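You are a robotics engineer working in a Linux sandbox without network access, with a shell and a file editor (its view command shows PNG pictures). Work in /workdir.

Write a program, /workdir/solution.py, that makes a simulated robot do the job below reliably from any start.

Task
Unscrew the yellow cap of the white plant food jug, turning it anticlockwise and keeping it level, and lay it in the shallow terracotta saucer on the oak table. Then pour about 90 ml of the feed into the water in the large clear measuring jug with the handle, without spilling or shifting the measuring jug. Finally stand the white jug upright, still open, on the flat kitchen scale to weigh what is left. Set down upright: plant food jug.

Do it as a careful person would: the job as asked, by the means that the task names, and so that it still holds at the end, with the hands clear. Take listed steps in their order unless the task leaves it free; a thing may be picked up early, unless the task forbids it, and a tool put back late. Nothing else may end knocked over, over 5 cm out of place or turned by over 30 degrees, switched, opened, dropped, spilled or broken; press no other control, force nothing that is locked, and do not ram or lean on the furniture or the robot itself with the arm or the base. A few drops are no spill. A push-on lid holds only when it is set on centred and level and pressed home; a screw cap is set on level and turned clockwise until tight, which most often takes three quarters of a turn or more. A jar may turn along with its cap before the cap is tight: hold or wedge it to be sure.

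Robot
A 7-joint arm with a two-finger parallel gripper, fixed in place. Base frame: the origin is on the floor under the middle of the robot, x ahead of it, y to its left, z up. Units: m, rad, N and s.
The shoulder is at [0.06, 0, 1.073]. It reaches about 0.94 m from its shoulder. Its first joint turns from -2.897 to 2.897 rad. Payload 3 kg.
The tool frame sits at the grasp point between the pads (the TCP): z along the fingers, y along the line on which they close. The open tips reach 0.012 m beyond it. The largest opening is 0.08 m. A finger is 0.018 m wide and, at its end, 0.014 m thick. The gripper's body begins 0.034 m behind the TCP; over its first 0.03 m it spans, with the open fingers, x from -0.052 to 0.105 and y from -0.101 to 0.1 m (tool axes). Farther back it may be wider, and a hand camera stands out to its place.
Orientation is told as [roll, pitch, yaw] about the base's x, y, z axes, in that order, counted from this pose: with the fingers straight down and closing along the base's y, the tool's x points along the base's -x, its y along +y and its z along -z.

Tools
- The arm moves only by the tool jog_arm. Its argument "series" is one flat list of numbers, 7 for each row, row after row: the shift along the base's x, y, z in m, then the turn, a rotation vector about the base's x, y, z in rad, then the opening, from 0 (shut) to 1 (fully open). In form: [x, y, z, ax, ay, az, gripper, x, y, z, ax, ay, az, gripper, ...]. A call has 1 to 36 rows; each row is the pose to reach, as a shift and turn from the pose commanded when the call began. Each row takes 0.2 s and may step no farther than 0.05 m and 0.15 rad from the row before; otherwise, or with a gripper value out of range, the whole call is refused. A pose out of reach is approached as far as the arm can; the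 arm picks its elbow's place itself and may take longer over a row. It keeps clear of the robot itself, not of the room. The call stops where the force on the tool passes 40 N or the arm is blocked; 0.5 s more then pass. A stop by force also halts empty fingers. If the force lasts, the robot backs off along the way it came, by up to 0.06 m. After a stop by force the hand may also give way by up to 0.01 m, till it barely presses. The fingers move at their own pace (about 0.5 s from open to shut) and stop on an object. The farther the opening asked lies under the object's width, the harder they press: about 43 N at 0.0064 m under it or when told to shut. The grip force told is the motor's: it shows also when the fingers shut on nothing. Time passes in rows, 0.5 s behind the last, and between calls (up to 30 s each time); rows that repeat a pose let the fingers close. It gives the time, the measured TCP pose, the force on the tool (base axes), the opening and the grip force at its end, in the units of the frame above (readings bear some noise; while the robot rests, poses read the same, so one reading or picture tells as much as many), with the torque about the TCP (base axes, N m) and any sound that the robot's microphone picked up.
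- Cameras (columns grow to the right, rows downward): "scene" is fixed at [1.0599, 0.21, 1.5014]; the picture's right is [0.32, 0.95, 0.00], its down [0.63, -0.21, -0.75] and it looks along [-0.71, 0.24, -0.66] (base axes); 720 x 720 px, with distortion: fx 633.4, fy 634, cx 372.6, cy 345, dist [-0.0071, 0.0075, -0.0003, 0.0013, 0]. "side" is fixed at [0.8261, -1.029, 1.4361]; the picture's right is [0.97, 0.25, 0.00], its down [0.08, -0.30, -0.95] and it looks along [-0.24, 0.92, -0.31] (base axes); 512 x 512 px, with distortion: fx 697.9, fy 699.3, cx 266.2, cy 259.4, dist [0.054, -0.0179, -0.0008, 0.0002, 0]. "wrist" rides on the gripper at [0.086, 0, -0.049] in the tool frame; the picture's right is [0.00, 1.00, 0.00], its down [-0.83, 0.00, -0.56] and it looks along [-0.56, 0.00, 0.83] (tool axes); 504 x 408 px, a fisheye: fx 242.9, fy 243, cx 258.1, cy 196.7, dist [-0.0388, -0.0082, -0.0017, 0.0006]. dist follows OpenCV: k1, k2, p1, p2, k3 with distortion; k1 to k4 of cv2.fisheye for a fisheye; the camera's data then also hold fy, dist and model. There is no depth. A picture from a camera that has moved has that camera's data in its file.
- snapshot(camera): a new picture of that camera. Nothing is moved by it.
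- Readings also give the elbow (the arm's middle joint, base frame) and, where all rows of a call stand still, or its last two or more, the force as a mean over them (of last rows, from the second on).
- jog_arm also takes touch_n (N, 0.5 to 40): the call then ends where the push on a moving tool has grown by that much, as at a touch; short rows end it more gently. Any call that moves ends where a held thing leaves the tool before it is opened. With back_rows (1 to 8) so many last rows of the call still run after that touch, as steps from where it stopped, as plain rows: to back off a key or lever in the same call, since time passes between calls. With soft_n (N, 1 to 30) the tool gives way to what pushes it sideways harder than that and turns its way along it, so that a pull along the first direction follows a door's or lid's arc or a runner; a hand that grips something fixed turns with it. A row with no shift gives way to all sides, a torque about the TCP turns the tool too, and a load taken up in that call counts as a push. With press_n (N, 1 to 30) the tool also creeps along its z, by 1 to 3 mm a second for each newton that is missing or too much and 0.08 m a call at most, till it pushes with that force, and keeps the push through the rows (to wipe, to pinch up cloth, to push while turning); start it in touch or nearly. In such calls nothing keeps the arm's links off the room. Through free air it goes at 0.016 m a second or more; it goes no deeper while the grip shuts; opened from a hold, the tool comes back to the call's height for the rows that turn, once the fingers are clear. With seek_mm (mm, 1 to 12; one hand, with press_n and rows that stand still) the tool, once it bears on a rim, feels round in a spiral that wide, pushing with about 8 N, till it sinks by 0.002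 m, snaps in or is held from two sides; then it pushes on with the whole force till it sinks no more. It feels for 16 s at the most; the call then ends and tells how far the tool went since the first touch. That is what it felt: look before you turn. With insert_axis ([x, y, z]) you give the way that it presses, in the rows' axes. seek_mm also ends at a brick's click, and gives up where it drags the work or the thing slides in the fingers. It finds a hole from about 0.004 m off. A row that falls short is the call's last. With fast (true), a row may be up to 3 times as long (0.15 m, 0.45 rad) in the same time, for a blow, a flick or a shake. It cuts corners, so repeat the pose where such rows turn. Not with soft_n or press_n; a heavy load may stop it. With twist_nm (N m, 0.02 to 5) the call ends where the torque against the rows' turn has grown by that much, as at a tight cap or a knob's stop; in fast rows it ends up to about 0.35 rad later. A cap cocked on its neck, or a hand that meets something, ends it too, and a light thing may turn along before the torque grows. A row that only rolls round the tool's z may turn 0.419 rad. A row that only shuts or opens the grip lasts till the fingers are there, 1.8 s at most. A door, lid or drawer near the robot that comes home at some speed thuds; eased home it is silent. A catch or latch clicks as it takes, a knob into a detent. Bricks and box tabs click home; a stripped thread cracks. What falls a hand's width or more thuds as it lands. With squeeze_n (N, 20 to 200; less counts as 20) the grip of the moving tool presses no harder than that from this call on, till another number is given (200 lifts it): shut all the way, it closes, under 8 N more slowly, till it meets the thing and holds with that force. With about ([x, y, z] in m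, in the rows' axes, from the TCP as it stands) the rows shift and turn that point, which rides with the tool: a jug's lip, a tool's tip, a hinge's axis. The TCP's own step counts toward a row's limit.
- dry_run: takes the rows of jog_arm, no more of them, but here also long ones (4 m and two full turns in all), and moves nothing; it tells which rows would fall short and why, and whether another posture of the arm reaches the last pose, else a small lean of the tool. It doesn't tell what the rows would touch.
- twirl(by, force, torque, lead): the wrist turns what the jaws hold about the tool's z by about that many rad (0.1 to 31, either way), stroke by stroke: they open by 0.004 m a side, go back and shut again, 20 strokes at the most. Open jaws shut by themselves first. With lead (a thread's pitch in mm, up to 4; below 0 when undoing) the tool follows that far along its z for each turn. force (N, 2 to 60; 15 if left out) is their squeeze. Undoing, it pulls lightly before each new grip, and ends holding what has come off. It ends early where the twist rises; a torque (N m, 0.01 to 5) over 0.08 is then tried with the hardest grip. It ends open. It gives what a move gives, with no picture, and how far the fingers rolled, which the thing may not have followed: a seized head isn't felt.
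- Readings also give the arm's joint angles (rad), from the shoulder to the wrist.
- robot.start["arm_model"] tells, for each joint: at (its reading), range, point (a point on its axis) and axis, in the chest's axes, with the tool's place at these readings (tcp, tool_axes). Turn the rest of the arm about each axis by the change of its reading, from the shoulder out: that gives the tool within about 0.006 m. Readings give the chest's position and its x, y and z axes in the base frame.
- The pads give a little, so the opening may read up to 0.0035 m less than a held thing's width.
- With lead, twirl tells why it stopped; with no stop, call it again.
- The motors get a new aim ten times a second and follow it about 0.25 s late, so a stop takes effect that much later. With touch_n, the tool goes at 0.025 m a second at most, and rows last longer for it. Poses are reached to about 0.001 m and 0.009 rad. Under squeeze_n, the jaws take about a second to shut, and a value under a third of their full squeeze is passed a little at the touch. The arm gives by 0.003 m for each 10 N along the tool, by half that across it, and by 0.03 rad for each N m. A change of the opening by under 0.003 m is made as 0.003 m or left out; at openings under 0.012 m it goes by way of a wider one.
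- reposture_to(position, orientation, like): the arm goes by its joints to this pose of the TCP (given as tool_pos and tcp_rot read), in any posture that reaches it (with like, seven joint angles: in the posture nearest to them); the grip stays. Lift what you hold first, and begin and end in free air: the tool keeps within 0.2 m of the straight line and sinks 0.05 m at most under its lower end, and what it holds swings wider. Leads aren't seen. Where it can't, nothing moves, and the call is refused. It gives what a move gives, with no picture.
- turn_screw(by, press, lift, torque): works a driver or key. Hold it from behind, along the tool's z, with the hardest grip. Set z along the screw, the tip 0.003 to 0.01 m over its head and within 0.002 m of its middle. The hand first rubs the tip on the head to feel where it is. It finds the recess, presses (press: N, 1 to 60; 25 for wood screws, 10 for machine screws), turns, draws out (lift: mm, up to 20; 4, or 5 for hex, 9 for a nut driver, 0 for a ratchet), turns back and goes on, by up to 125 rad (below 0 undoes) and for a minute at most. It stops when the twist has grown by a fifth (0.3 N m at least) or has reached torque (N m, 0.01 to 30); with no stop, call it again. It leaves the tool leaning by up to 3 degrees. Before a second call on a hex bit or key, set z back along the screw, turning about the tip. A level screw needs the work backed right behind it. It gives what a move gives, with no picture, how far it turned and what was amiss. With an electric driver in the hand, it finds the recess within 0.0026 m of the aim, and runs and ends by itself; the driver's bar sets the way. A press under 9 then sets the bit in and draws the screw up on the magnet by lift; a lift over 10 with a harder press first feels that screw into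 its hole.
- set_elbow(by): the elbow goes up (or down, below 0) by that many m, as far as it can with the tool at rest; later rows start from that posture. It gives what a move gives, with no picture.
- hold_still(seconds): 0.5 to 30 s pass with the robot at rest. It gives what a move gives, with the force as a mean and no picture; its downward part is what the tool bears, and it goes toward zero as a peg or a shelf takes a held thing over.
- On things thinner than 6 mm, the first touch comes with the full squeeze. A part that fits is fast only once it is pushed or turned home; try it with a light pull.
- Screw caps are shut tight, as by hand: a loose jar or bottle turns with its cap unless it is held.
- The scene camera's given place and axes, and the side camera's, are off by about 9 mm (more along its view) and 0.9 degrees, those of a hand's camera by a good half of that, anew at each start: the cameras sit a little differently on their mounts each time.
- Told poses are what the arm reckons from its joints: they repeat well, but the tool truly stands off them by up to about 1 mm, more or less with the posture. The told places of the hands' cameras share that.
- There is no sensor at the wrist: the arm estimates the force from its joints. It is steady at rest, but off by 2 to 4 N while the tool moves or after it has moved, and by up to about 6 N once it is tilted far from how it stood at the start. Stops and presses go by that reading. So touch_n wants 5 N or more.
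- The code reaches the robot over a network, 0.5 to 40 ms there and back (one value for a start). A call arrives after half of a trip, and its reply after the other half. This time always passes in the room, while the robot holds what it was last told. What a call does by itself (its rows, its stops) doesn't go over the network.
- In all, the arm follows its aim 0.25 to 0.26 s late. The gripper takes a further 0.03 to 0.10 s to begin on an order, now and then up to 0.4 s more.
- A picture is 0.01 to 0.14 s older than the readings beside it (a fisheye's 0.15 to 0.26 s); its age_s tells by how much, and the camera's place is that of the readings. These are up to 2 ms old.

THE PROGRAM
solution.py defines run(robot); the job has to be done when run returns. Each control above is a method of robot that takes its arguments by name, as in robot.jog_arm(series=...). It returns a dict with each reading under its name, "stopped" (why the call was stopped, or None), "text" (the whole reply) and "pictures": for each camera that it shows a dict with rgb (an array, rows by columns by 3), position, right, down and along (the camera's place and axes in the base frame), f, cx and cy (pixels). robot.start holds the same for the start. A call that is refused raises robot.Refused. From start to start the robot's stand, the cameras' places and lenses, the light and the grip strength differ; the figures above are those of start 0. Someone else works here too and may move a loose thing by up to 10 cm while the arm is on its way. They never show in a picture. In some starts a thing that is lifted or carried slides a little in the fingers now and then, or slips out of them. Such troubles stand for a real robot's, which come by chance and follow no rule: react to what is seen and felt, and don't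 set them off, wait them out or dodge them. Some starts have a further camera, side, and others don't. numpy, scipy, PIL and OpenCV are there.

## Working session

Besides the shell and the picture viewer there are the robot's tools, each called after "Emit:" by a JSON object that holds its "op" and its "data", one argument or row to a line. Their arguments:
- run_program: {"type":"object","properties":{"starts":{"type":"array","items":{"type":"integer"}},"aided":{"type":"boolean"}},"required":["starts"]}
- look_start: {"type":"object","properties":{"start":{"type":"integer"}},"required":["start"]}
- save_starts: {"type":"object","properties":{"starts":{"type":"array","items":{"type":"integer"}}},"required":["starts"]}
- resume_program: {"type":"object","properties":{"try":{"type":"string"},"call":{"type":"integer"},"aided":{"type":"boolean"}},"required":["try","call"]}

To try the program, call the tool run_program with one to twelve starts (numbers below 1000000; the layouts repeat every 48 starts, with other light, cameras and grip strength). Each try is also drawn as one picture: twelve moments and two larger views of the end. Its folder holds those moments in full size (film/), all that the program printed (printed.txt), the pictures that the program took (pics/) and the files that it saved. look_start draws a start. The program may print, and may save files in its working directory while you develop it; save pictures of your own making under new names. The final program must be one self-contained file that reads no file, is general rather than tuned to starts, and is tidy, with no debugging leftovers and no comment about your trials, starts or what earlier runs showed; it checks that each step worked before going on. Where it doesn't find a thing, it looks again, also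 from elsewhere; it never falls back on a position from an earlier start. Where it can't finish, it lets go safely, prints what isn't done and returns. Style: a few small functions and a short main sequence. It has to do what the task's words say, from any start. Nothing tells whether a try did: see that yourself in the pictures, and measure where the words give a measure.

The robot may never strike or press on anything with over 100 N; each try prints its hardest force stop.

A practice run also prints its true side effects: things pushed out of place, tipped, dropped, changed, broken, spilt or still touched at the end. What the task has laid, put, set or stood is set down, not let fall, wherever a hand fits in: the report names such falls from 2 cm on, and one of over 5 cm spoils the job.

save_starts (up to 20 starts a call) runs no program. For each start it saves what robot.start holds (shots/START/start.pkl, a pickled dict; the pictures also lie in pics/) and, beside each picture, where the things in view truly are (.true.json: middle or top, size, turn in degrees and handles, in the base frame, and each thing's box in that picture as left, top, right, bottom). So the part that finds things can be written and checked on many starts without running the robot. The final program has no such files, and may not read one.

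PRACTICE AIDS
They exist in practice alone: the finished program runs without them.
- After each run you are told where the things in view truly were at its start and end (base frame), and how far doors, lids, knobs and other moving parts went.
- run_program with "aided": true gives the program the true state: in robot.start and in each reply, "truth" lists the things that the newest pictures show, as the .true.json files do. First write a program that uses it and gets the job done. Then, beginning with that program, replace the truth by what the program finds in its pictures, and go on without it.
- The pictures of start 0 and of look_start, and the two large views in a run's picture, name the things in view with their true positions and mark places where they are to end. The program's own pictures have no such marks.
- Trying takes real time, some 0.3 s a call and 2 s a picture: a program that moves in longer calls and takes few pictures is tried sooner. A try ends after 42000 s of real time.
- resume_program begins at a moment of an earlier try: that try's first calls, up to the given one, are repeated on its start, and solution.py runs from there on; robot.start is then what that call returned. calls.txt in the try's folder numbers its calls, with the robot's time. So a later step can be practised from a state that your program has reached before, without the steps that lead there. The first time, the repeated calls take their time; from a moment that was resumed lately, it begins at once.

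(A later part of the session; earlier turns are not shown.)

```bash
cd /workdir; ls dev runs | head -100; wc -l dev/main.py; sed -n 1,400p dev/main.py
```

```text
dev:
crop.py
data.py
e1.py
e10.py
e11.py
e12.py
e13.py
e14.py
e15.py
e16.py
e17.py
e18.py
e19.py
e2.py
e20.py
e21.py
e22.py
e23.py
e24.py
e25.py
e3.py
e4.py
e5.py
e6.py
e7.py
e8.py
e9.py
fix.pkl
geo.py
lg.py
lib.py
lv.py
main.py
mont.py
pm.py
pv.py
sv.py
t1.py
t2.py
t3.py
t4.py
t5.py
t6.py
tab.py
vis.py
wrap.py

runs:
004_start0
005_start0
006_start0
007_start0
007_start1
007_start2
007_start3
008_start0
009_start0
009_start3
010_start0
011_start4
012_start4
013_start0
014_start0
015_start0
016_start0
017_start0
018_start0
019_start0
020_start0
020_start1
020_start10
020_start11
020_start2
020_start3
020_start4
020_start5
020_start6
020_start7
020_start8
020_start9
021_start0
021_start1
021_start1006
021_start137
021_start16
021_start2
021_start29
021_start3
021_start5023
021_start77778
021_start9
021_start912345
022_start3
023_start0
023_start1
023_start2
023_start3
023_start4
023_start5
733 dev/main.py
"""Uncap the plant food jug, lay the cap in the saucer, pour 90 ml into the measuring jug, and weigh the rest."""
import cv2
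import numpy as np
from scipy.optimize import least_squares, minimize
from scipy.spatial.transform import Rotation

UP = np.array([0.0, 0.0, 1.0])
SHOULDER = np.array([0.06, 0.0, 0.0])       # the floor under the first joint
LENS = np.array([0.086, 0.0, -0.049])       # the wrist camera's place and line of sight, in tool axes
SIGHT = np.array([-0.56, 0.0, 0.83])
TABLE_Z = 0.72
PAN_Z = TABLE_Z + 0.018
RIM_Z = TABLE_Z + 0.145                     # the measuring jug's rim
CAP_RADIUS, CAP_HEIGHT = 0.024, 0.022
CAP_TOP = 0.191                             # above the jug's foot
CAP_GRIP = 0.009                            # the pads hold the cap this far under its top
# The jug's own axes start under the neck, at its foot: x leads from the handle to the front, z up.
HANDLE = np.array([-0.045, 0.0, 0.109])
LIP = np.array([0.0215, 0.0, 0.187])
TOE = np.array([0.06, 0.0, 0.0])
DOSE = 90.0                                 # ml


class Failed(Exception):
    """A step did not work."""


# ---------------------------------------------------------------- geometry

def unit(angle):
    return np.stack([np.cos(angle), np.sin(angle), np.zeros_like(angle)], -1)


def at(point, z):
    return np.array([point[0], point[1], z])


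def wrap(angle, middle=0.0):
    return (angle - middle + np.pi) % (2 * np.pi) - np.pi + middle


def bearing(point):
    return np.arctan2(point[..., 1], point[..., 0] - SHOULDER[0])


def reach(point):
    return np.hypot(point[..., 1], point[..., 0] - SHOULDER[0])


def polar(angle, radius, z):
    return at(SHOULDER + radius * unit(angle), z)


def spin(vector):
    return Rotation.from_rotvec(vector).as_matrix()


def hand(yaw, pitch=0.0):
    """Tool axes: fingers down, then raised by `pitch` with the camera on top, then turned by `yaw`."""
    return spin(yaw * UP) @ spin([0, pitch, 0]) @ np.diag([-1.0, 1.0, -1.0])


def circle(centre, radius, count=72):
    return centre + radius * unit(np.linspace(0, 2 * np.pi, count, endpoint=False))


def slab(back, front, z, half=0.0415, corner=0.016):
    return np.vstack([circle(np.array([x, y, z]), corner, 16)
                      for x in (back + corner, front - corner) for y in (corner - half, half - corner)])


def ball(x, z, radius=0.012):
    return np.vstack([circle(np.array([x, 0, z + radius * np.sin(a)]), radius * np.cos(a), 12)
                      for a in np.linspace(-1.2, 1.2, 5)])


JUG_PARTS = [np.vstack(part) for part in (
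    (slab(-0.059, 0.059, 0.004), slab(-0.059, 0.059, 0.082)),
    (slab(-0.012, 0.059, 0.08), slab(-0.012, 0.059, 0.125), circle(0.16 * UP, 0.023)),
    (circle(0.16 * UP, 0.0215), circle(0.178 * UP, 0.0215)),
    (ball(-0.045, 0.085), ball(-0.045, 0.12)),
    (ball(-0.045, 0.12), ball(-0.036, 0.137)),
    (ball(-0.036, 0.137), ball(-0.015, 0.148)))]


# ---------------------------------------------------------------- seeing

class View:
    """A picture with its camera model. `fix` corrects the camera's told place and axes."""

    def __init__(self, picture, fix=np.zeros(6)):
        self.picture = picture
        told = np.array([picture[key] for key in ("right", "down", "along")], float)
        self.position = np.array(picture["position"]) + fix[:3] @ told
        self.axes = spin(fix[3:]) @ told
        self.focus = np.array([picture["f"], picture.get("fy", picture["f"])])
        self.middle = np.array([picture["cx"], picture["cy"]])
        self.fisheye = picture.get("model") == "fisheye"
        self.terms = [1.0] + list(picture.get("dist", [])[:4 if self.fisheye else 2])

    @property
    def rgb(self):
        return np.asarray(self.picture["rgb"], np.float32)

    def bend(self, angle):
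        """How far from the picture's middle, in focal lengths, a ray this far off the axis lands."""
        r = angle if self.fisheye else np.tan(np.minimum(angle, 1.0))
        return r * np.polyval(self.terms[::-1], r * r)

    def project(self, points):
        q = (points - self.position) @ self.axes.T
        side = np.hypot(q[..., 0], q[..., 1]) + 1e-12
        angle = np.minimum(np.arctan2(side, q[..., 2]), 1.5)
        return q[..., :2] * (self.bend(angle) / side)[..., None] * self.focus + self.middle

    def on_level(self, pixel, z):
        q = (pixel - self.middle) / self.focus
        side = np.hypot(*q) + 1e-12
        angles = np.linspace(0, 1.5 if self.fisheye else 1.0, 600)
        angle = np.interp(side, self.bend(angles), angles)
        ray = np.append(q / side * np.sin(angle), np.cos(angle)) @ self.axes
        return self.position + ray * (z - self.position[2]) / min(ray[2], -0.05)

    def sample(self, image, points):
        pixels = self.project(points).astype(np.float32)
        return cv2.remap(image, pixels[..., 0], pixels[..., 1], cv2.INTER_LINEAR)

    def yellow(self):
        r, g, b = cv2.split(cv2.GaussianBlur(self.rgb, (0, 0), 0.7))
        return (np.minimum(r, g) - b) / (np.maximum(r, g) + 25) * (r > 0.9 * g) * (g > 0.62 * r)

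    def white(self):
        return np.clip((self.rgb.min(2) / (self.rgb.max(2) + 20) - 0.5) / 0.22, 0, 1)


def blobs(mask, least):
    """The outlines of the mask's patches that span at least so many pixels."""
    outlines = cv2.findContours(mask.astype(np.uint8), cv2.RETR_LIST, cv2.CHAIN_APPROX_NONE)[0]
    return [o[:, 0].astype(np.float32) for o in outlines if cv2.contourArea(cv2.convexHull(o)) >= least]


def round_patches(view, mask, z, radius):
    """Where on level z, over the table, lie the mask's patches of about this radius; the most central first."""
    found = []
    for outline in blobs(mask, 30):
        pixel, size = cv2.minEnclosingCircle(outline)
        point = view.on_level(np.array(pixel), z)
        expected = cv2.minEnclosingCircle(view.project(circle(point, radius)).astype(np.float32))[1]
        r, g, b = view.sample(view.rgb, circle(at(point, TABLE_Z), 0.13)[None])[0].T
        if (0.7 < size / expected < 1.5 and cv2.contourArea(outline) > 1.5 * size ** 2 and reach(point) < 1.0
                and np.mean(r - g > 0.27 * (r + 15)) > 0.2):
            found.append((np.linalg.norm(pixel - view.middle), point))
    return [point for _, point in sorted(found, key=lambda pair: pair[0])]


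def tops_white_jug(view, point):
    return view.sample(view.white(), circle(point - 0.06 * UP, 0.036)[None]).mean() > 0.3


def spot_cap(view):
    """Roughly the top of the yellow cap that sits on a white jug."""
    patches = round_patches(view, view.yellow() > 0.36, TABLE_Z + CAP_TOP + 0.015, CAP_RADIUS)
    return next((p for p in patches if tops_white_jug(view, p)), None)


def spot_loose_cap(view):
    """The middle of the cap where it lies at the table's height."""
    return next(iter(round_patches(view, view.yellow() > 0.4, TABLE_Z + 0.018, CAP_RADIUS)), None)


def spot_mouth(view):
    """The dark mouth of the open jug."""
    patches = round_patches(view, view.rgb.max(2) < 0.45 * np.percentile(view.rgb, 95), TABLE_Z + 0.18, 0.02)
    return next((p for p in patches if tops_white_jug(view, p)), None)


def extents(pixels):
    """How far the pixels reach in 16 directions: right, down, left and up are 0, 4, 8 and 12."""
    return (pixels @ unit(np.arange(16) * np.pi / 8)[:, :2].T).max(0)


def cap_extents(view, top):
    rings = ((0, CAP_RADIUS - 0.0015), (0.002, CAP_RADIUS), (CAP_HEIGHT, CAP_RADIUS))
    return extents(view.project(np.vstack([circle(top - depth * UP, radius) for depth, radius in rings])))


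def cap_outline(view, top):
    """The extents of the yellow patch that best suits a cap about there."""
    fine = cv2.resize(view.yellow(), None, fx=3, fy=3, interpolation=cv2.INTER_CUBIC)
    expected = cap_extents(view, top)
    width = expected[0] + expected[8]
    found = [extents((outline - 1) / 3) for outline in blobs(fine > 0.28, 2.5 * width ** 2)]
    found = [e for e in found if e[0] + e[8] < 1.6 * width and np.abs(e - expected).max() < 1.5 * width]
    return min(found, key=lambda e: np.abs(e - expected).max(), default=None)


def fit_cap(pictures, top, fix):
    """The top of a level cap and the camera's correction, which only several pictures may change."""
    outlines = [cap_outline(View(p, fix), top) for p in pictures]
    if any(outline is None for outline in outlines):
        return None, fix
    leeway = np.repeat([0.014, 0.018], 3) * (1 if len(pictures) > 1 else 0.001)

    def misfit(x):
        gaps = [cap_extents(View(p, x[3:9]), x[:3]) + x[9] - o for p, o in zip(pictures, outlines)]
        return np.concatenate(gaps + [(x[3:9] - fix) / leeway, [x[9] / 0.5]])

    best = least_squares(misfit, np.r_[top, fix, 0], loss="soft_l1", f_scale=0.5, x_scale=[0.001] * 9 + [1])
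    return (best.x[:3], best.x[3:9]) if np.abs(best.fun[:-7]).mean() < 1.6 else (None, fix)


def plan_grid(centre, size, step=0.002):
    offsets = np.arange(-size, size + step / 2, step)
    return centre + np.stack([*np.meshgrid(offsets, offsets), np.zeros((len(offsets),) * 2)], -1)


def grid_under(view, z):
    return plan_grid(at(view.on_level(view.middle, z), z), 0.46)


def ring_map(view, grid, radius, z):
    """For each cell of the grid, how well the edges on level z form a circle round it."""
    plan = np.log(view.sample(cv2.GaussianBlur(view.rgb, (0, 0), 0.7), grid * [1, 1, 0] + z * UP) + 15)
    gy, gx = np.gradient(cv2.GaussianBlur(plan, (0, 0), 0.6), 0.002, axis=(0, 1))
    weight = 1 / ((gx * gx + gy * gy).sum(2) + 200)
    x, y, _ = np.moveaxis(plan_grid(np.zeros(3), 0.084), 2, 0)
    ring = np.exp(-((np.hypot(x, y) - radius) / 0.0025) ** 2)
    kernel = ring / ring.sum() * np.exp(2j * np.arctan2(y, x))
    return (cv2.filter2D((gx * gx - gy * gy).sum(2) * weight, -1, kernel.real)
            + cv2.filter2D(2 * (gx * gy).sum(2) * weight, -1, kernel.imag))


def redness(view, grid, blur):
    """How red the things at the grid's cells look, where 1 is the table's wood."""
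    r, g, _ = cv2.split(view.sample(view.rgb, grid))
    red = (r - g) / (r + 15)
    return cv2.GaussianBlur(red / np.median(np.append(red[red > 0.25], 0.4)), (0, 0), blur / 0.002)


def peak(score, grid, least):
    best = np.unravel_index(np.argmax(score), score.shape)
    return grid[best] if score[best] > least else None


def spot_saucer(view):
    grid = grid_under(view, TABLE_Z + 0.008)
    rings = ring_map(view, grid, 0.074, TABLE_Z + 0.028) + 0.5 * ring_map(view, grid, 0.056, TABLE_Z + 0.009)
    return peak(rings * (redness(view, grid, 0.025) > 0.6), grid, 0.62)


def spot_beaker(view):
    """The measuring jug: a wide rim above a disc of water, with wood all round."""
    grid = grid_under(view, TABLE_Z + 0.015)
    rims, water = ring_map(view, grid, 0.06, RIM_Z), ring_map(view, grid, 0.051, TABLE_Z + 0.03)
    return peak(np.minimum(rims + water, 3.5 * rims) * (redness(view, grid, 0.08) > 0.45), grid, 0.7)


def spot_scale(view):
    """The middle of the pan, which lies a little off the white slab's middle, away from the display."""
    grid = grid_under(view, PAN_Z)
    white = cv2.morphologyEx(view.sample(view.white(), grid), cv2.MORPH_OPEN, np.ones((5, 5)))
    for outline in blobs(white > 0.5, 6000):
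        cell, sides, angle = cv2.minAreaRect(outline)
        if np.abs(np.sort(sides) * 0.002 - [0.17, 0.22]).max() < 0.025:
            middle = grid[0, 0] + np.append(cell, 0) * 0.002
            length = unit(np.radians(angle + (90 if sides[0] < sides[1] else 0)))
            strip = plan_grid(np.zeros(3), 1, 0.05) @ [0.06 * np.cross(UP, length), 0.015 * length, UP]
            busy = [view.sample(view.rgb, middle + end * 0.085 * length + strip).std((0, 1)).sum() for end in (1, -1)]
            return middle + length * (-0.017 if busy[0] > busy[1] else 0.017)
    return None


def spot_parking(view, saucer):
    """Bare table where the jug is in easy reach and out of the arm's way to the saucer."""
    grid = grid_under(view, TABLE_Z)
    room = 0.002 * cv2.distanceTransform((redness(view, grid, 0.002) > 0.6).astype(np.uint8), cv2.DIST_L2, 5)
    handy = (bearing(grid) < bearing(saucer) - 0.45) & (np.abs(reach(grid) - 0.67) < 0.09)
    return peak(handy * (np.minimum(room, 0.1) - 0.1 * np.abs(reach(grid) - 0.68)), grid, 0.062)


class JugOutline:
    """Scores how well a pose of the jug puts its outline on the white edges in some views."""

    def __init__(self, views):
        self.views = views
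        whites = [np.maximum(view.white(), view.yellow() > 0.4) for view in views]
        self.edges = [cv2.GaussianBlur(w, (0, 0), 1) - cv2.GaussianBlur(w, (0, 0), 3) for w in whites]

    def score(self, foot, axes):
        total = 0.0
        for view, edges in zip(self.views, self.edges):
            mask = np.zeros(edges.shape, np.uint8)
            for part in JUG_PARTS:
                corners = np.round(16 * view.project(foot + part @ axes.T)).astype(np.int32)
                cv2.fillConvexPoly(mask, cv2.convexHull(corners), 255, cv2.LINE_AA, 4)
            total += np.vdot(edges, mask.astype(np.float32)) / 255
        return total

    def heading(self, foot, choices=np.radians(np.arange(0, 360, 3))):
        return max(choices, key=lambda heading: self.score(foot, spin(heading * UP)))

    def refine(self, pose_of, steps):
        """The best pose near pose_of(0), searched in steps of about these sizes."""
        best = np.zeros(len(steps))
        for size in (1.0, -0.5):
            simplex = best + np.vstack([0 * best, size * np.diag(steps)])
            best = minimize(lambda x: -self.score(*pose_of(x)), best, method="Nelder-Mead",
                            options={"initial_simplex": simplex, "maxfev": 40 * len(steps)}).x
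        return pose_of(best)


# ---------------------------------------------------------------- moving

class Arm:
    """Keeps the commanded pose, the last readings and the wrist camera's correction."""

    def __init__(self, robot):
        self.robot, self.grip, self.fix = robot, 1.0, np.zeros(6)
        self.read(robot.start)
        self.resync()

    def read(self, reply):
        self.tcp = np.array(reply["tool_pos"])
        self.axes = Rotation.from_euler("xyz", reply["tcp_rot"]).as_matrix() @ hand(0)
        self.push = reply["ft_force"][2]
        self.width = reply["opening"]
        self.roll = reply["joint angles"][6]

    def resync(self):
        self.aim = self.tcp, self.axes

    def follow(self, poses, **options):
        """Run through the poses; False if the arm was stopped."""
        for first in range(0, len(poses), 36):
            (place, axes), part = self.aim, poses[first:first + 36]
            rows = [[*(p - place), *Rotation.from_matrix(a @ axes.T).as_rotvec(), self.grip] for p, a in part]
            reply = self.robot.jog_arm(series=np.ravel(rows).tolist(), **options)
            self.read(reply)
            if reply["stopped"]:
                self.resync()
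                return False
            self.aim = part[-1]
        return True

    def shift(self, offset, turn=0.0, step=0.004, **options):
        """Go straight by the offset, turning about the vertical."""
        place, axes = self.aim
        count = int(max(np.linalg.norm(offset) / step, abs(turn) / 0.03)) + 1
        shares = np.arange(1, count + 1) / count
        return self.follow([(place + s * offset, spin(s * turn * UP) @ axes) for s in shares], **options)

    def travel(self, goal, axes=None, speed=0.045):
        """Swing smoothly round the shoulder to a pose in free air; False if the arm was stopped."""
        start, now = self.aim
        axes = now if axes is None else axes
        yaws = [wrap(np.arctan2(-now[0, 1], now[1, 1]), bearing(start) - self.roll),
                wrap(np.arctan2(-axes[0, 1], axes[1, 1]), bearing(goal) + 0.35)]
        turn = (yaws[1] - yaws[0]) * UP
        lean = Rotation.from_matrix(spin(-turn) @ axes @ now.T).as_rotvec()
        ends = np.array([[bearing(p), reach(p), p[2]] for p in (start, goal)])
        length = np.linalg.norm((ends[1] - ends[0]) * [ends[:, 1].max(), 1, 1])
        count = int(1.5 * max(length, (abs(turn[2]) + np.linalg.norm(lean)) / 3.2) / speed) + 2
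        shares = np.minimum(np.arange(1, count + 3) / count, 1)
        if not self.follow([(polar(*(ends[0] + s * (ends[1] - ends[0]))), spin(s * turn) @ spin(s * lean) @ now)
                            for s in shares ** 2 * (3 - 2 * shares)]):
            return False
        self.resync()
        return np.linalg.norm(self.tcp - goal) < 0.02

    def go(self, goal, axes=None, speed=0.045):
        if not self.travel(goal, axes, speed):
            raise Failed("the arm did not get to %s" % np.round(goal, 2))

    def jaws(self, opening, rows=4, **options):
        self.grip = opening
        self.follow([self.aim] * rows, **options)

    def lower(self, force, depth):
        """Sink step by step until something bears this much more of the load; False if nothing does."""
        self.shift(-0.002 * UP)
        free = self.push
        for _ in range(int(depth / 0.002)):
            if not self.shift(-0.002 * UP) or self.push - free > force:
                return True
        return False

    def look(self):
        return View(self.robot.snapshot(camera="wrist")["pictures"]["wrist"], self.fix)

    def look_at(self, point, side, pitch, distance):
        axes = hand(bearing(point) + side, pitch)
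        self.go(point - axes @ (LENS + distance * SIGHT), axes)
        return self.look()

    def look_down(self, point):
        return self.look_at(polar(bearing(point), np.clip(reach(point), 0.55, 0.8), TABLE_Z), 2.7, 0.55, 0.45)


def locate(arm, spot, near, name):
    """Look for a thing from above, near a place and then to both sides, until two pictures agree."""
```

```bash
cd /workdir; sed -n 400,800p dev/main.py; cat dev/wrap.py
```

```text
    """Look for a thing from above, near a place and then to both sides, until two pictures agree."""
    for aside in (0.0, 0.4, -0.4, 0.8, -0.8):
        first = spot(arm.look_down(polar(bearing(near) + aside, 0.7 if aside else reach(near), TABLE_Z)))
        second = None if first is None else spot(arm.look_down(first))
        if second is not None and np.linalg.norm(second - first) < 0.04:
            return second
    raise Failed("the %s was not found" % name)


# ---------------------------------------------------------------- the cap

def first_guess(robot):
    """Where a fixed camera shows the cap, or else a place ahead of the hand."""
    found = [spot_cap(View(picture)) for picture in robot.start["pictures"].values()]
    return next((p for p in found if p is not None), polar(bearing(np.array(robot.start["tool_pos"])), 0.65, TABLE_Z))


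def survey_jug(arm, near):
    """The cap's top and the jug's heading, from views all round that also calibrate the wrist camera."""
    for _ in range(3):
        near = locate(arm, spot_cap, near, "capped jug")
        sides = ((2.7, 0.5, 0.26), (2.7, 0.0, 0.18), (1.3, 0.0, 0.24), (0.0, -0.4, 0.21), (-1.0, 0.0, 0.26))
        pictures = [arm.look_at(near, *side).picture for side in sides]
        top, arm.fix = fit_cap(pictures, near, arm.fix)
        if top is not None:
            return top, JugOutline([View(p, arm.fix) for p in pictures]).heading(top - CAP_TOP * UP)
    raise Failed("the cap does not show upright and at rest")


def reach_round_cap(arm, top, axes):
    """Set the open fingers round the cap; False if it is no longer there."""
    arm.grip = 1.0
    arm.go(top + 0.06 * UP, axes)
    seen = fit_cap([arm.look().picture], top, arm.fix)[0]
    if seen is None or np.linalg.norm(seen - top) > 0.012:
        return False
    arm.shift(at(seen, arm.tcp[2] - 0.03) - arm.tcp, step=0.01)
    return arm.shift((top[2] - CAP_GRIP - arm.tcp[2]) * UP, touch_n=12)


def cap_slide(arm):
    """How far the cap has slid down the pads, or None if it is out of them."""
    top = fit_cap([arm.look().picture], arm.tcp + CAP_GRIP * UP, arm.fix)[0] if arm.width > 0.042 else None
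    return None if top is None else arm.tcp[2] + CAP_GRIP - top[2]


def let_cap_go(arm):
    arm.jaws(1.0)
    arm.shift(0.07 * UP, step=0.01)
    arm.resync()


def loosen_cap(arm, heading):
    """Press the jug down so that it stays while the cap turns. Gives its new heading and whether the cap gave."""
    arm.jaws(0.0, rows=12, press_n=30)
    arm.resync()
    arm.shift(-0.0015 * UP)
    turn = 0.9 if arm.shift(0 * UP, turn=0.9) else 0.0
    arm.jaws(0.0, rows=12, press_n=1)
    arm.resync()
    foot = arm.tcp - (CAP_TOP - CAP_GRIP) * UP
    turned = JugOutline([arm.look()]).heading(foot, heading + np.arange(-0.1, 1.0, 0.03))
    return turned, turn - (turned - heading) > 0.45


def carry_by_cap(arm, place, turn):
    """Lift the jug, take it low over the table and stand it at the place, turned. False if it slipped."""
    resting = arm.push
    arm.shift(0.02 * UP)
    slide = cap_slide(arm)
    firm = slide is not None and slide < 0.006 and arm.push < resting - 8
    arrived = firm and arm.travel(at(place, arm.tcp[2]), spin(turn * UP) @ arm.axes, speed=0.025)
    if arrived:
        arm.shift((place[2] + CAP_TOP - CAP_GRIP + 0.022 - arm.tcp[2]) * UP)
    if arm.width > 0.042 and arm.push < resting - 8:
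        arm.lower(14, 0.07)
    let_cap_go(arm)
    return arrived


def easy_heading(place):
    """The jug's heading that suits the arm when it holds the handle from the side."""
    return bearing(place) - 0.22


def loosen_and_park(arm, near):
    """Loosen the cap, then move the jug out of the arm's way to the saucer. Gives the cap's top and the saucer."""
    top, heading = survey_jug(arm, near)
    saucer = locate(arm, spot_saucer, top, "saucer")
    place = spot_parking(arm.look_down(polar(bearing(saucer) - 0.65, 0.7, TABLE_Z)), saucer)
    place = locate(arm, spot_scale, top, "scale") if place is None else place
    loose = False
    for _ in range(5):
        roll = wrap(easy_heading(place) - heading) - (bearing(place) - bearing(top))
        if reach_round_cap(arm, top, hand(bearing(top) + (0.8 if loose else 0.0) - roll / 2)):
            arm.jaws(0.0, squeeze_n=200)
            if not loose and arm.width > 0.042:
                heading, loose = loosen_cap(arm, heading)
            if loose and carry_by_cap(arm, place, wrap(easy_heading(place) - heading)):
                return place + CAP_TOP * UP, saucer
        let_cap_go(arm)
        top, heading = survey_jug(arm, arm.tcp)
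    raise Failed("the jug kept slipping" if loose else "the cap would not loosen")


def unscrew_cap(arm, top):
    """Spin the loosened cap off and lift it clear of the neck."""
    for _ in range(4):
        if not reach_round_cap(arm, top, hand(bearing(top) + 0.8)):
            let_cap_go(arm)
            top = survey_jug(arm, top)[0]
            continue
        arm.read(arm.robot.twirl(by=-8, lead=-3, force=20))
        arm.resync()
        arm.jaws(0.0, rows=6, squeeze_n=25)
        top, resting = arm.tcp + CAP_GRIP * UP, arm.push
        arm.shift(0.008 * UP)
        if arm.push > resting - 9:
            arm.shift(0.022 * UP)
            slide = cap_slide(arm)
            if slide is not None and slide < 0.007:
                return
            if slide is None and fit_cap([arm.look().picture], top, arm.fix)[0] is None:
                return
            arm.shift(-max(0.03 - (slide or 0.03), 0) * UP)
        else:
            arm.shift(-0.008 * UP)
        let_cap_go(arm)
    raise Failed("the cap would not come off")


def leaning_hand(point):
    """Fingers that lean outward as much as it takes to reach the point at the table's height."""
    return hand(bearing(point) + np.pi, np.interp(reach(point), [0.7, 0.85], [0.0, 0.61]))


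def pick_up_cap(arm):
    arm.grip = 1.0
    arm.shift(0.05 * UP, step=0.02)
    cap = locate(arm, spot_loose_cap, arm.tcp, "dropped cap")
    arm.go(cap + 0.06 * UP, leaning_hand(cap))
    arm.shift(-0.06 * UP, touch_n=8)
    arm.jaws(0.0, rows=6, squeeze_n=25)
    arm.shift(0.06 * UP, step=0.01)


def release_cap(arm):
    """Set the held cap down. If it clings to a pad, hold it against the ground and draw that pad away."""
    held = cap_outline(arm.look(), arm.tcp + CAP_GRIP * UP)
    side = 0
    for _ in range(4):
        arm.lower(5, 0.05)
        arm.jaws(0.85)
        if side:
            arm.shift(-0.002 * UP)
            arm.shift(0.012 * side * arm.axes[:, 1], step=0.002)
        arm.shift(0.02 * UP)
        arm.shift(-0.012 * side * arm.axes[:, 1])
        now = cap_outline(arm.look(), arm.tcp + CAP_GRIP * UP)
        if held is None or now is None or now[4] < held[4] - 10:
            return
        side = np.sign(now[0] - now[8] - held[0] + held[8])


def lay_cap_in_saucer(arm, saucer):
    for _ in range(3):
        arm.shift(0.04 * UP, step=0.01)
        arm.travel(polar(bearing(saucer), 0.68, TABLE_Z + 0.2), hand(bearing(saucer) + np.pi, 0.5), speed=0.035)
        seen = spot_saucer(arm.look())
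        saucer = locate(arm, spot_saucer, saucer, "saucer") if seen is None else seen
        target = polar(bearing(saucer), min(reach(saucer) - 0.02, 0.875), TABLE_Z + 0.065)
        if arm.width > 0.015 and arm.travel(target + 0.04 * UP, leaning_hand(target), speed=0.03):
            arm.shift(-0.04 * UP, step=0.01)
            release_cap(arm)
        arm.go(polar(bearing(saucer), reach(arm.tcp) - 0.04, TABLE_Z + 0.16))
        view = arm.look_down(saucer)
        cap, seen = spot_loose_cap(view), spot_saucer(view)
        saucer = saucer if seen is None else seen
        if cap is not None and np.linalg.norm((cap - saucer)[:2]) < 0.05:
            return
        pick_up_cap(arm)
    raise Failed("the cap did not stay in the saucer")


# ---------------------------------------------------------------- the open jug

def survey_open_jug(arm, near):
    """The pose of the open jug where it stands."""
    mouth = locate(arm, spot_mouth, near, "open jug")
    outline = JugOutline([arm.look_at(mouth, *side) for side in ((1.2, 0.0, 0.24), (-0.2, -0.3, 0.22), (-1.6, 0.45, 0.22))])
    foot = at(mouth, near[2] - CAP_TOP)
    heading = outline.heading(foot)
    return outline.refine(lambda x: (foot + at(x, 0), spin((heading + x[2]) * UP)), [0.003, 0.003, 0.04])


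class Hold:
    """How the jug sits in the hand."""

    def __init__(self, arm, foot, axes):
        self.foot, self.axes = arm.axes.T @ (foot - arm.tcp), arm.axes.T @ axes

    def jug(self, arm):
        return arm.tcp + arm.axes @ self.foot, arm.axes @ self.axes

    def tool(self, foot, axes):
        return foot - axes @ self.axes.T @ self.foot, axes @ self.axes.T


def seen_hold(arm, hold):
    """The hold as the wrist camera shows it now: the jug may have sagged or slid on the pads."""
    foot, axes = hold.jug(arm)

    def pose_of(x):
        return arm.tcp + spin(x[:3]) @ (foot - arm.tcp) + x[3] * axes[:, 2], spin(x[:3]) @ axes

    return Hold(arm, *JugOutline([arm.look()]).refine(pose_of, [0.04, 0.04, 0.04, 0.003]))


def withdraw(arm, foot_z):
    """Open the jaws a little and draw the finger level out of the handle."""
    arm.jaws(0.42)
    outward = -at(arm.axes[:, 2], 0)
    arm.shift(0.004 * outward + (foot_z + HANDLE[2] - arm.aim[0][2]) * UP)
    arm.shift(0.03 * outward, step=0.003)
    arm.shift(0.06 * outward, step=0.015)
    arm.resync()


def still_stands(arm, foot, axes):
    """Whether the jug's outline shows where it was surveyed."""
    outline = JugOutline([arm.look()])
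    seen = outline.refine(lambda x: (foot + at(x, 0), axes), [0.004, 0.004])[0]
    print("still", (seen - foot) * 1e3, outline.score(seen, axes))
    return np.linalg.norm(seen - foot) < 0.008 and outline.score(seen, axes) > 60


def take_by_handle(arm, top):
    """Lift the open jug with one finger through its handle, coming from the side and a little from behind."""
    for _ in range(3):
        foot, axes = survey_open_jug(arm, top)
        grip = hand(np.arctan2(axes[1, 0], axes[0, 0]) - np.radians(115), np.radians(89))
        handle, inward = foot + axes @ HANDLE, grip[:, 2]
        arm.grip = 0.4
        arm.go(handle - 0.16 * inward + 0.13 * UP, grip)
        arm.go(handle - 0.13 * inward + 0.03 * UP)
        if still_stands(arm, foot, axes):
            arm.go(handle - 0.08 * inward)
            arm.go(handle - 0.035 * inward, speed=0.02)
            arm.shift(handle - arm.tcp, step=0.003)
            arm.jaws(0.0, squeeze_n=200)
            hold, resting = Hold(arm, foot, axes), arm.push
            arm.look()
            if 0.019 < arm.width < 0.028:
                arm.shift(0.024 * UP, step=0.003)
                if arm.width > 0.019 and arm.push < resting - 10:
                    return seen_hold(arm, hold)
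                arm.shift(-0.024 * UP, step=0.003)
            withdraw(arm, foot[2])
        arm.go(at(arm.tcp, TABLE_Z + 0.33))
    raise Failed("the handle could not be gripped")


def carry(arm, hold, foot, heading):
    """Take the jug upright to a place, gently."""
    arm.go(*hold.tool(foot, spin(heading * UP)), speed=0.025)


def stand_on_scale(arm, hold, pan):
    carry(arm, hold, at(pan, hold.jug(arm)[0][2]), easy_heading(pan))
    hold = seen_hold(arm, hold)
    carry(arm, hold, pan + 0.012 * UP, easy_heading(pan))
    if not arm.lower(16, 0.04):
        raise Failed("the scale did not take the jug's weight")
    withdraw(arm, pan[2])
    arm.go(at(arm.tcp, TABLE_Z + 0.33))
    mouth = spot_mouth(arm.look_down(pan))
    if mouth is None or np.linalg.norm((mouth - pan)[:2]) > 0.05:
        raise Failed("the jug does not show upright on the scale")


def pouring_pose(beaker, tilt):
    """The tilted jug with its lip and its lowest edge both over the measuring jug, as low as is safe."""
    heading = bearing(beaker) + 0.1
    axes = spin(heading * UP) @ spin([0, tilt, 0])
    lead = min(0.032, (axes @ (LIP - TOE)) @ unit(heading) / 2)
    foot = beaker + lead * unit(heading) - axes @ LIP
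    return at(foot, RIM_Z + 0.018 - (axes @ TOE)[2]), axes


def tilt_jug(arm, hold, beaker, start, end, seconds):
    shares = np.linspace(0, 1, int(round(seconds / 0.2)) + 1)[1:]
    return arm.follow([hold.tool(*pouring_pose(beaker, np.radians(start + s * (end - start)))) for s in shares])


def watch_beaker(arm, hold, beaker):
    """A view of the measuring jug from low beside it, past the jug in the hand."""
    foot = polar(bearing(beaker) - 0.36, reach(beaker) - 0.03, TABLE_Z + 0.065)
    carry(arm, hold, at(foot, hold.jug(arm)[0][2]), easy_heading(foot))
    carry(arm, hold, foot, easy_heading(foot))
    return arm.look()


def pour(arm, hold, beaker):
    watch_beaker(arm, hold, beaker)
    hold = seen_hold(arm, hold)
    foot, axes = pouring_pose(beaker, 0.0)
    arm.go(at(arm.tcp, hold.tool(foot, axes)[0][2]), speed=0.025)
    arm.go(*hold.tool(foot, axes), speed=0.025)
    do_pour(arm, hold, beaker)
    watch_beaker(arm, hold, beaker)
    return hold


def do_pour(arm, hold, beaker):
    tilt_jug(arm, hold, beaker, 0, 20, 2.4)
    arm.look()
    tilt_jug(arm, hold, beaker, 20, 0, 2.4)


def run(robot):
    arm = Arm(robot)
    try:
        top, saucer = loosen_and_park(arm, first_guess(robot))
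        unscrew_cap(arm, top)
        lay_cap_in_saucer(arm, saucer)
        beaker = locate(arm, spot_beaker, polar(bearing(saucer) + 0.3, 0.7, TABLE_Z), "measuring jug")
        pan = locate(arm, spot_scale, polar(bearing(top) + 0.25, 0.7, TABLE_Z), "scale")
        hold = take_by_handle(arm, top)
        arm.shift(0.04 * UP)
        hold = pour(arm, hold, beaker)
        stand_on_scale(arm, hold, pan)
        print("Done.")
    except (Failed, robot.Refused) as trouble:
        print("Not finished:", trouble)


# ---- development wrapper
import pickle, sys, time, inspect, traceback
np.set_printoptions(precision=4, suppress=True, linewidth=200)
class Abort(BaseException): pass
class Spy:
    def __init__(s, robot):
        s.robot, s.start, s.Refused, s.log, s.truth, s.t0, s.n = robot, robot.start, robot.Refused, [], {}, time.time(), 0
        s.last = {k: v for k, v in robot.start.items() if k != 'pictures'}; s.fix = None
    def __getattr__(s, name):
        def call(**kw):
            if time.time() - s.t0 > LIMIT: print('WATCHDOG'); raise Abort
            where = [f for f in inspect.stack(0)[1:] if f.filename.endswith('solution.py')]
            t = time.time(); r = getattr(s.robot, name)(**kw); s.n += 1
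            for x in r.get('truth') or []: s.truth[x['name']] = x
            if 'tool_pos' in r: s.last = {k: v for k, v in r.items() if k not in ('pictures', 'truth')}
            arm = next((f.frame.f_locals['self'] for f in where if type(f.frame.f_locals.get('self')).__name__ == 'Arm'), None)
            s.log.append(dict(n=s.n, call=name, stack=[f.function for f in where][::-1], real=time.time() - t, r=s.last, truth=dict(s.truth),
                              pic=(r.get('pictures') or {}).get(kw.get('camera')), fix=None if arm is None else arm.fix.copy(),
                              hold=next(((h.foot, h.axes) for f in where if (h := f.frame.f_locals.get('hold')) is not None), None)))
            if name != 'snapshot' and r.get('stopped') and name != 'twirl': print(s.n, 'stop in', s.log[-1]['stack'][2:], r['stopped'][:60])
            if time.time() - t > 20:
                open('slow.txt', 'a').write('%d %s t=%s real=%.0f\n' % (s.n, name, s.last['t'], time.time() - t)); pickle.dump(s.log, open('log.pkl', 'wb'))
            j = s.truth.get('plant food jug')
            if j and j['tilt'] > 14 and 'do_pour' not in s.log[-1]['stack'] and 'pour_once' not in s.log[-1]['stack']: print('JUG TILTED', s.log[-1]['stack']); raise Abort
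            return r
        return call
LIMIT = 1500
_run = run
def run(robot):
    spy = Spy(robot)
    try: _run(spy)
    except Abort: pass
    finally: pickle.dump(spy.log, open('log.pkl', 'wb'))
```

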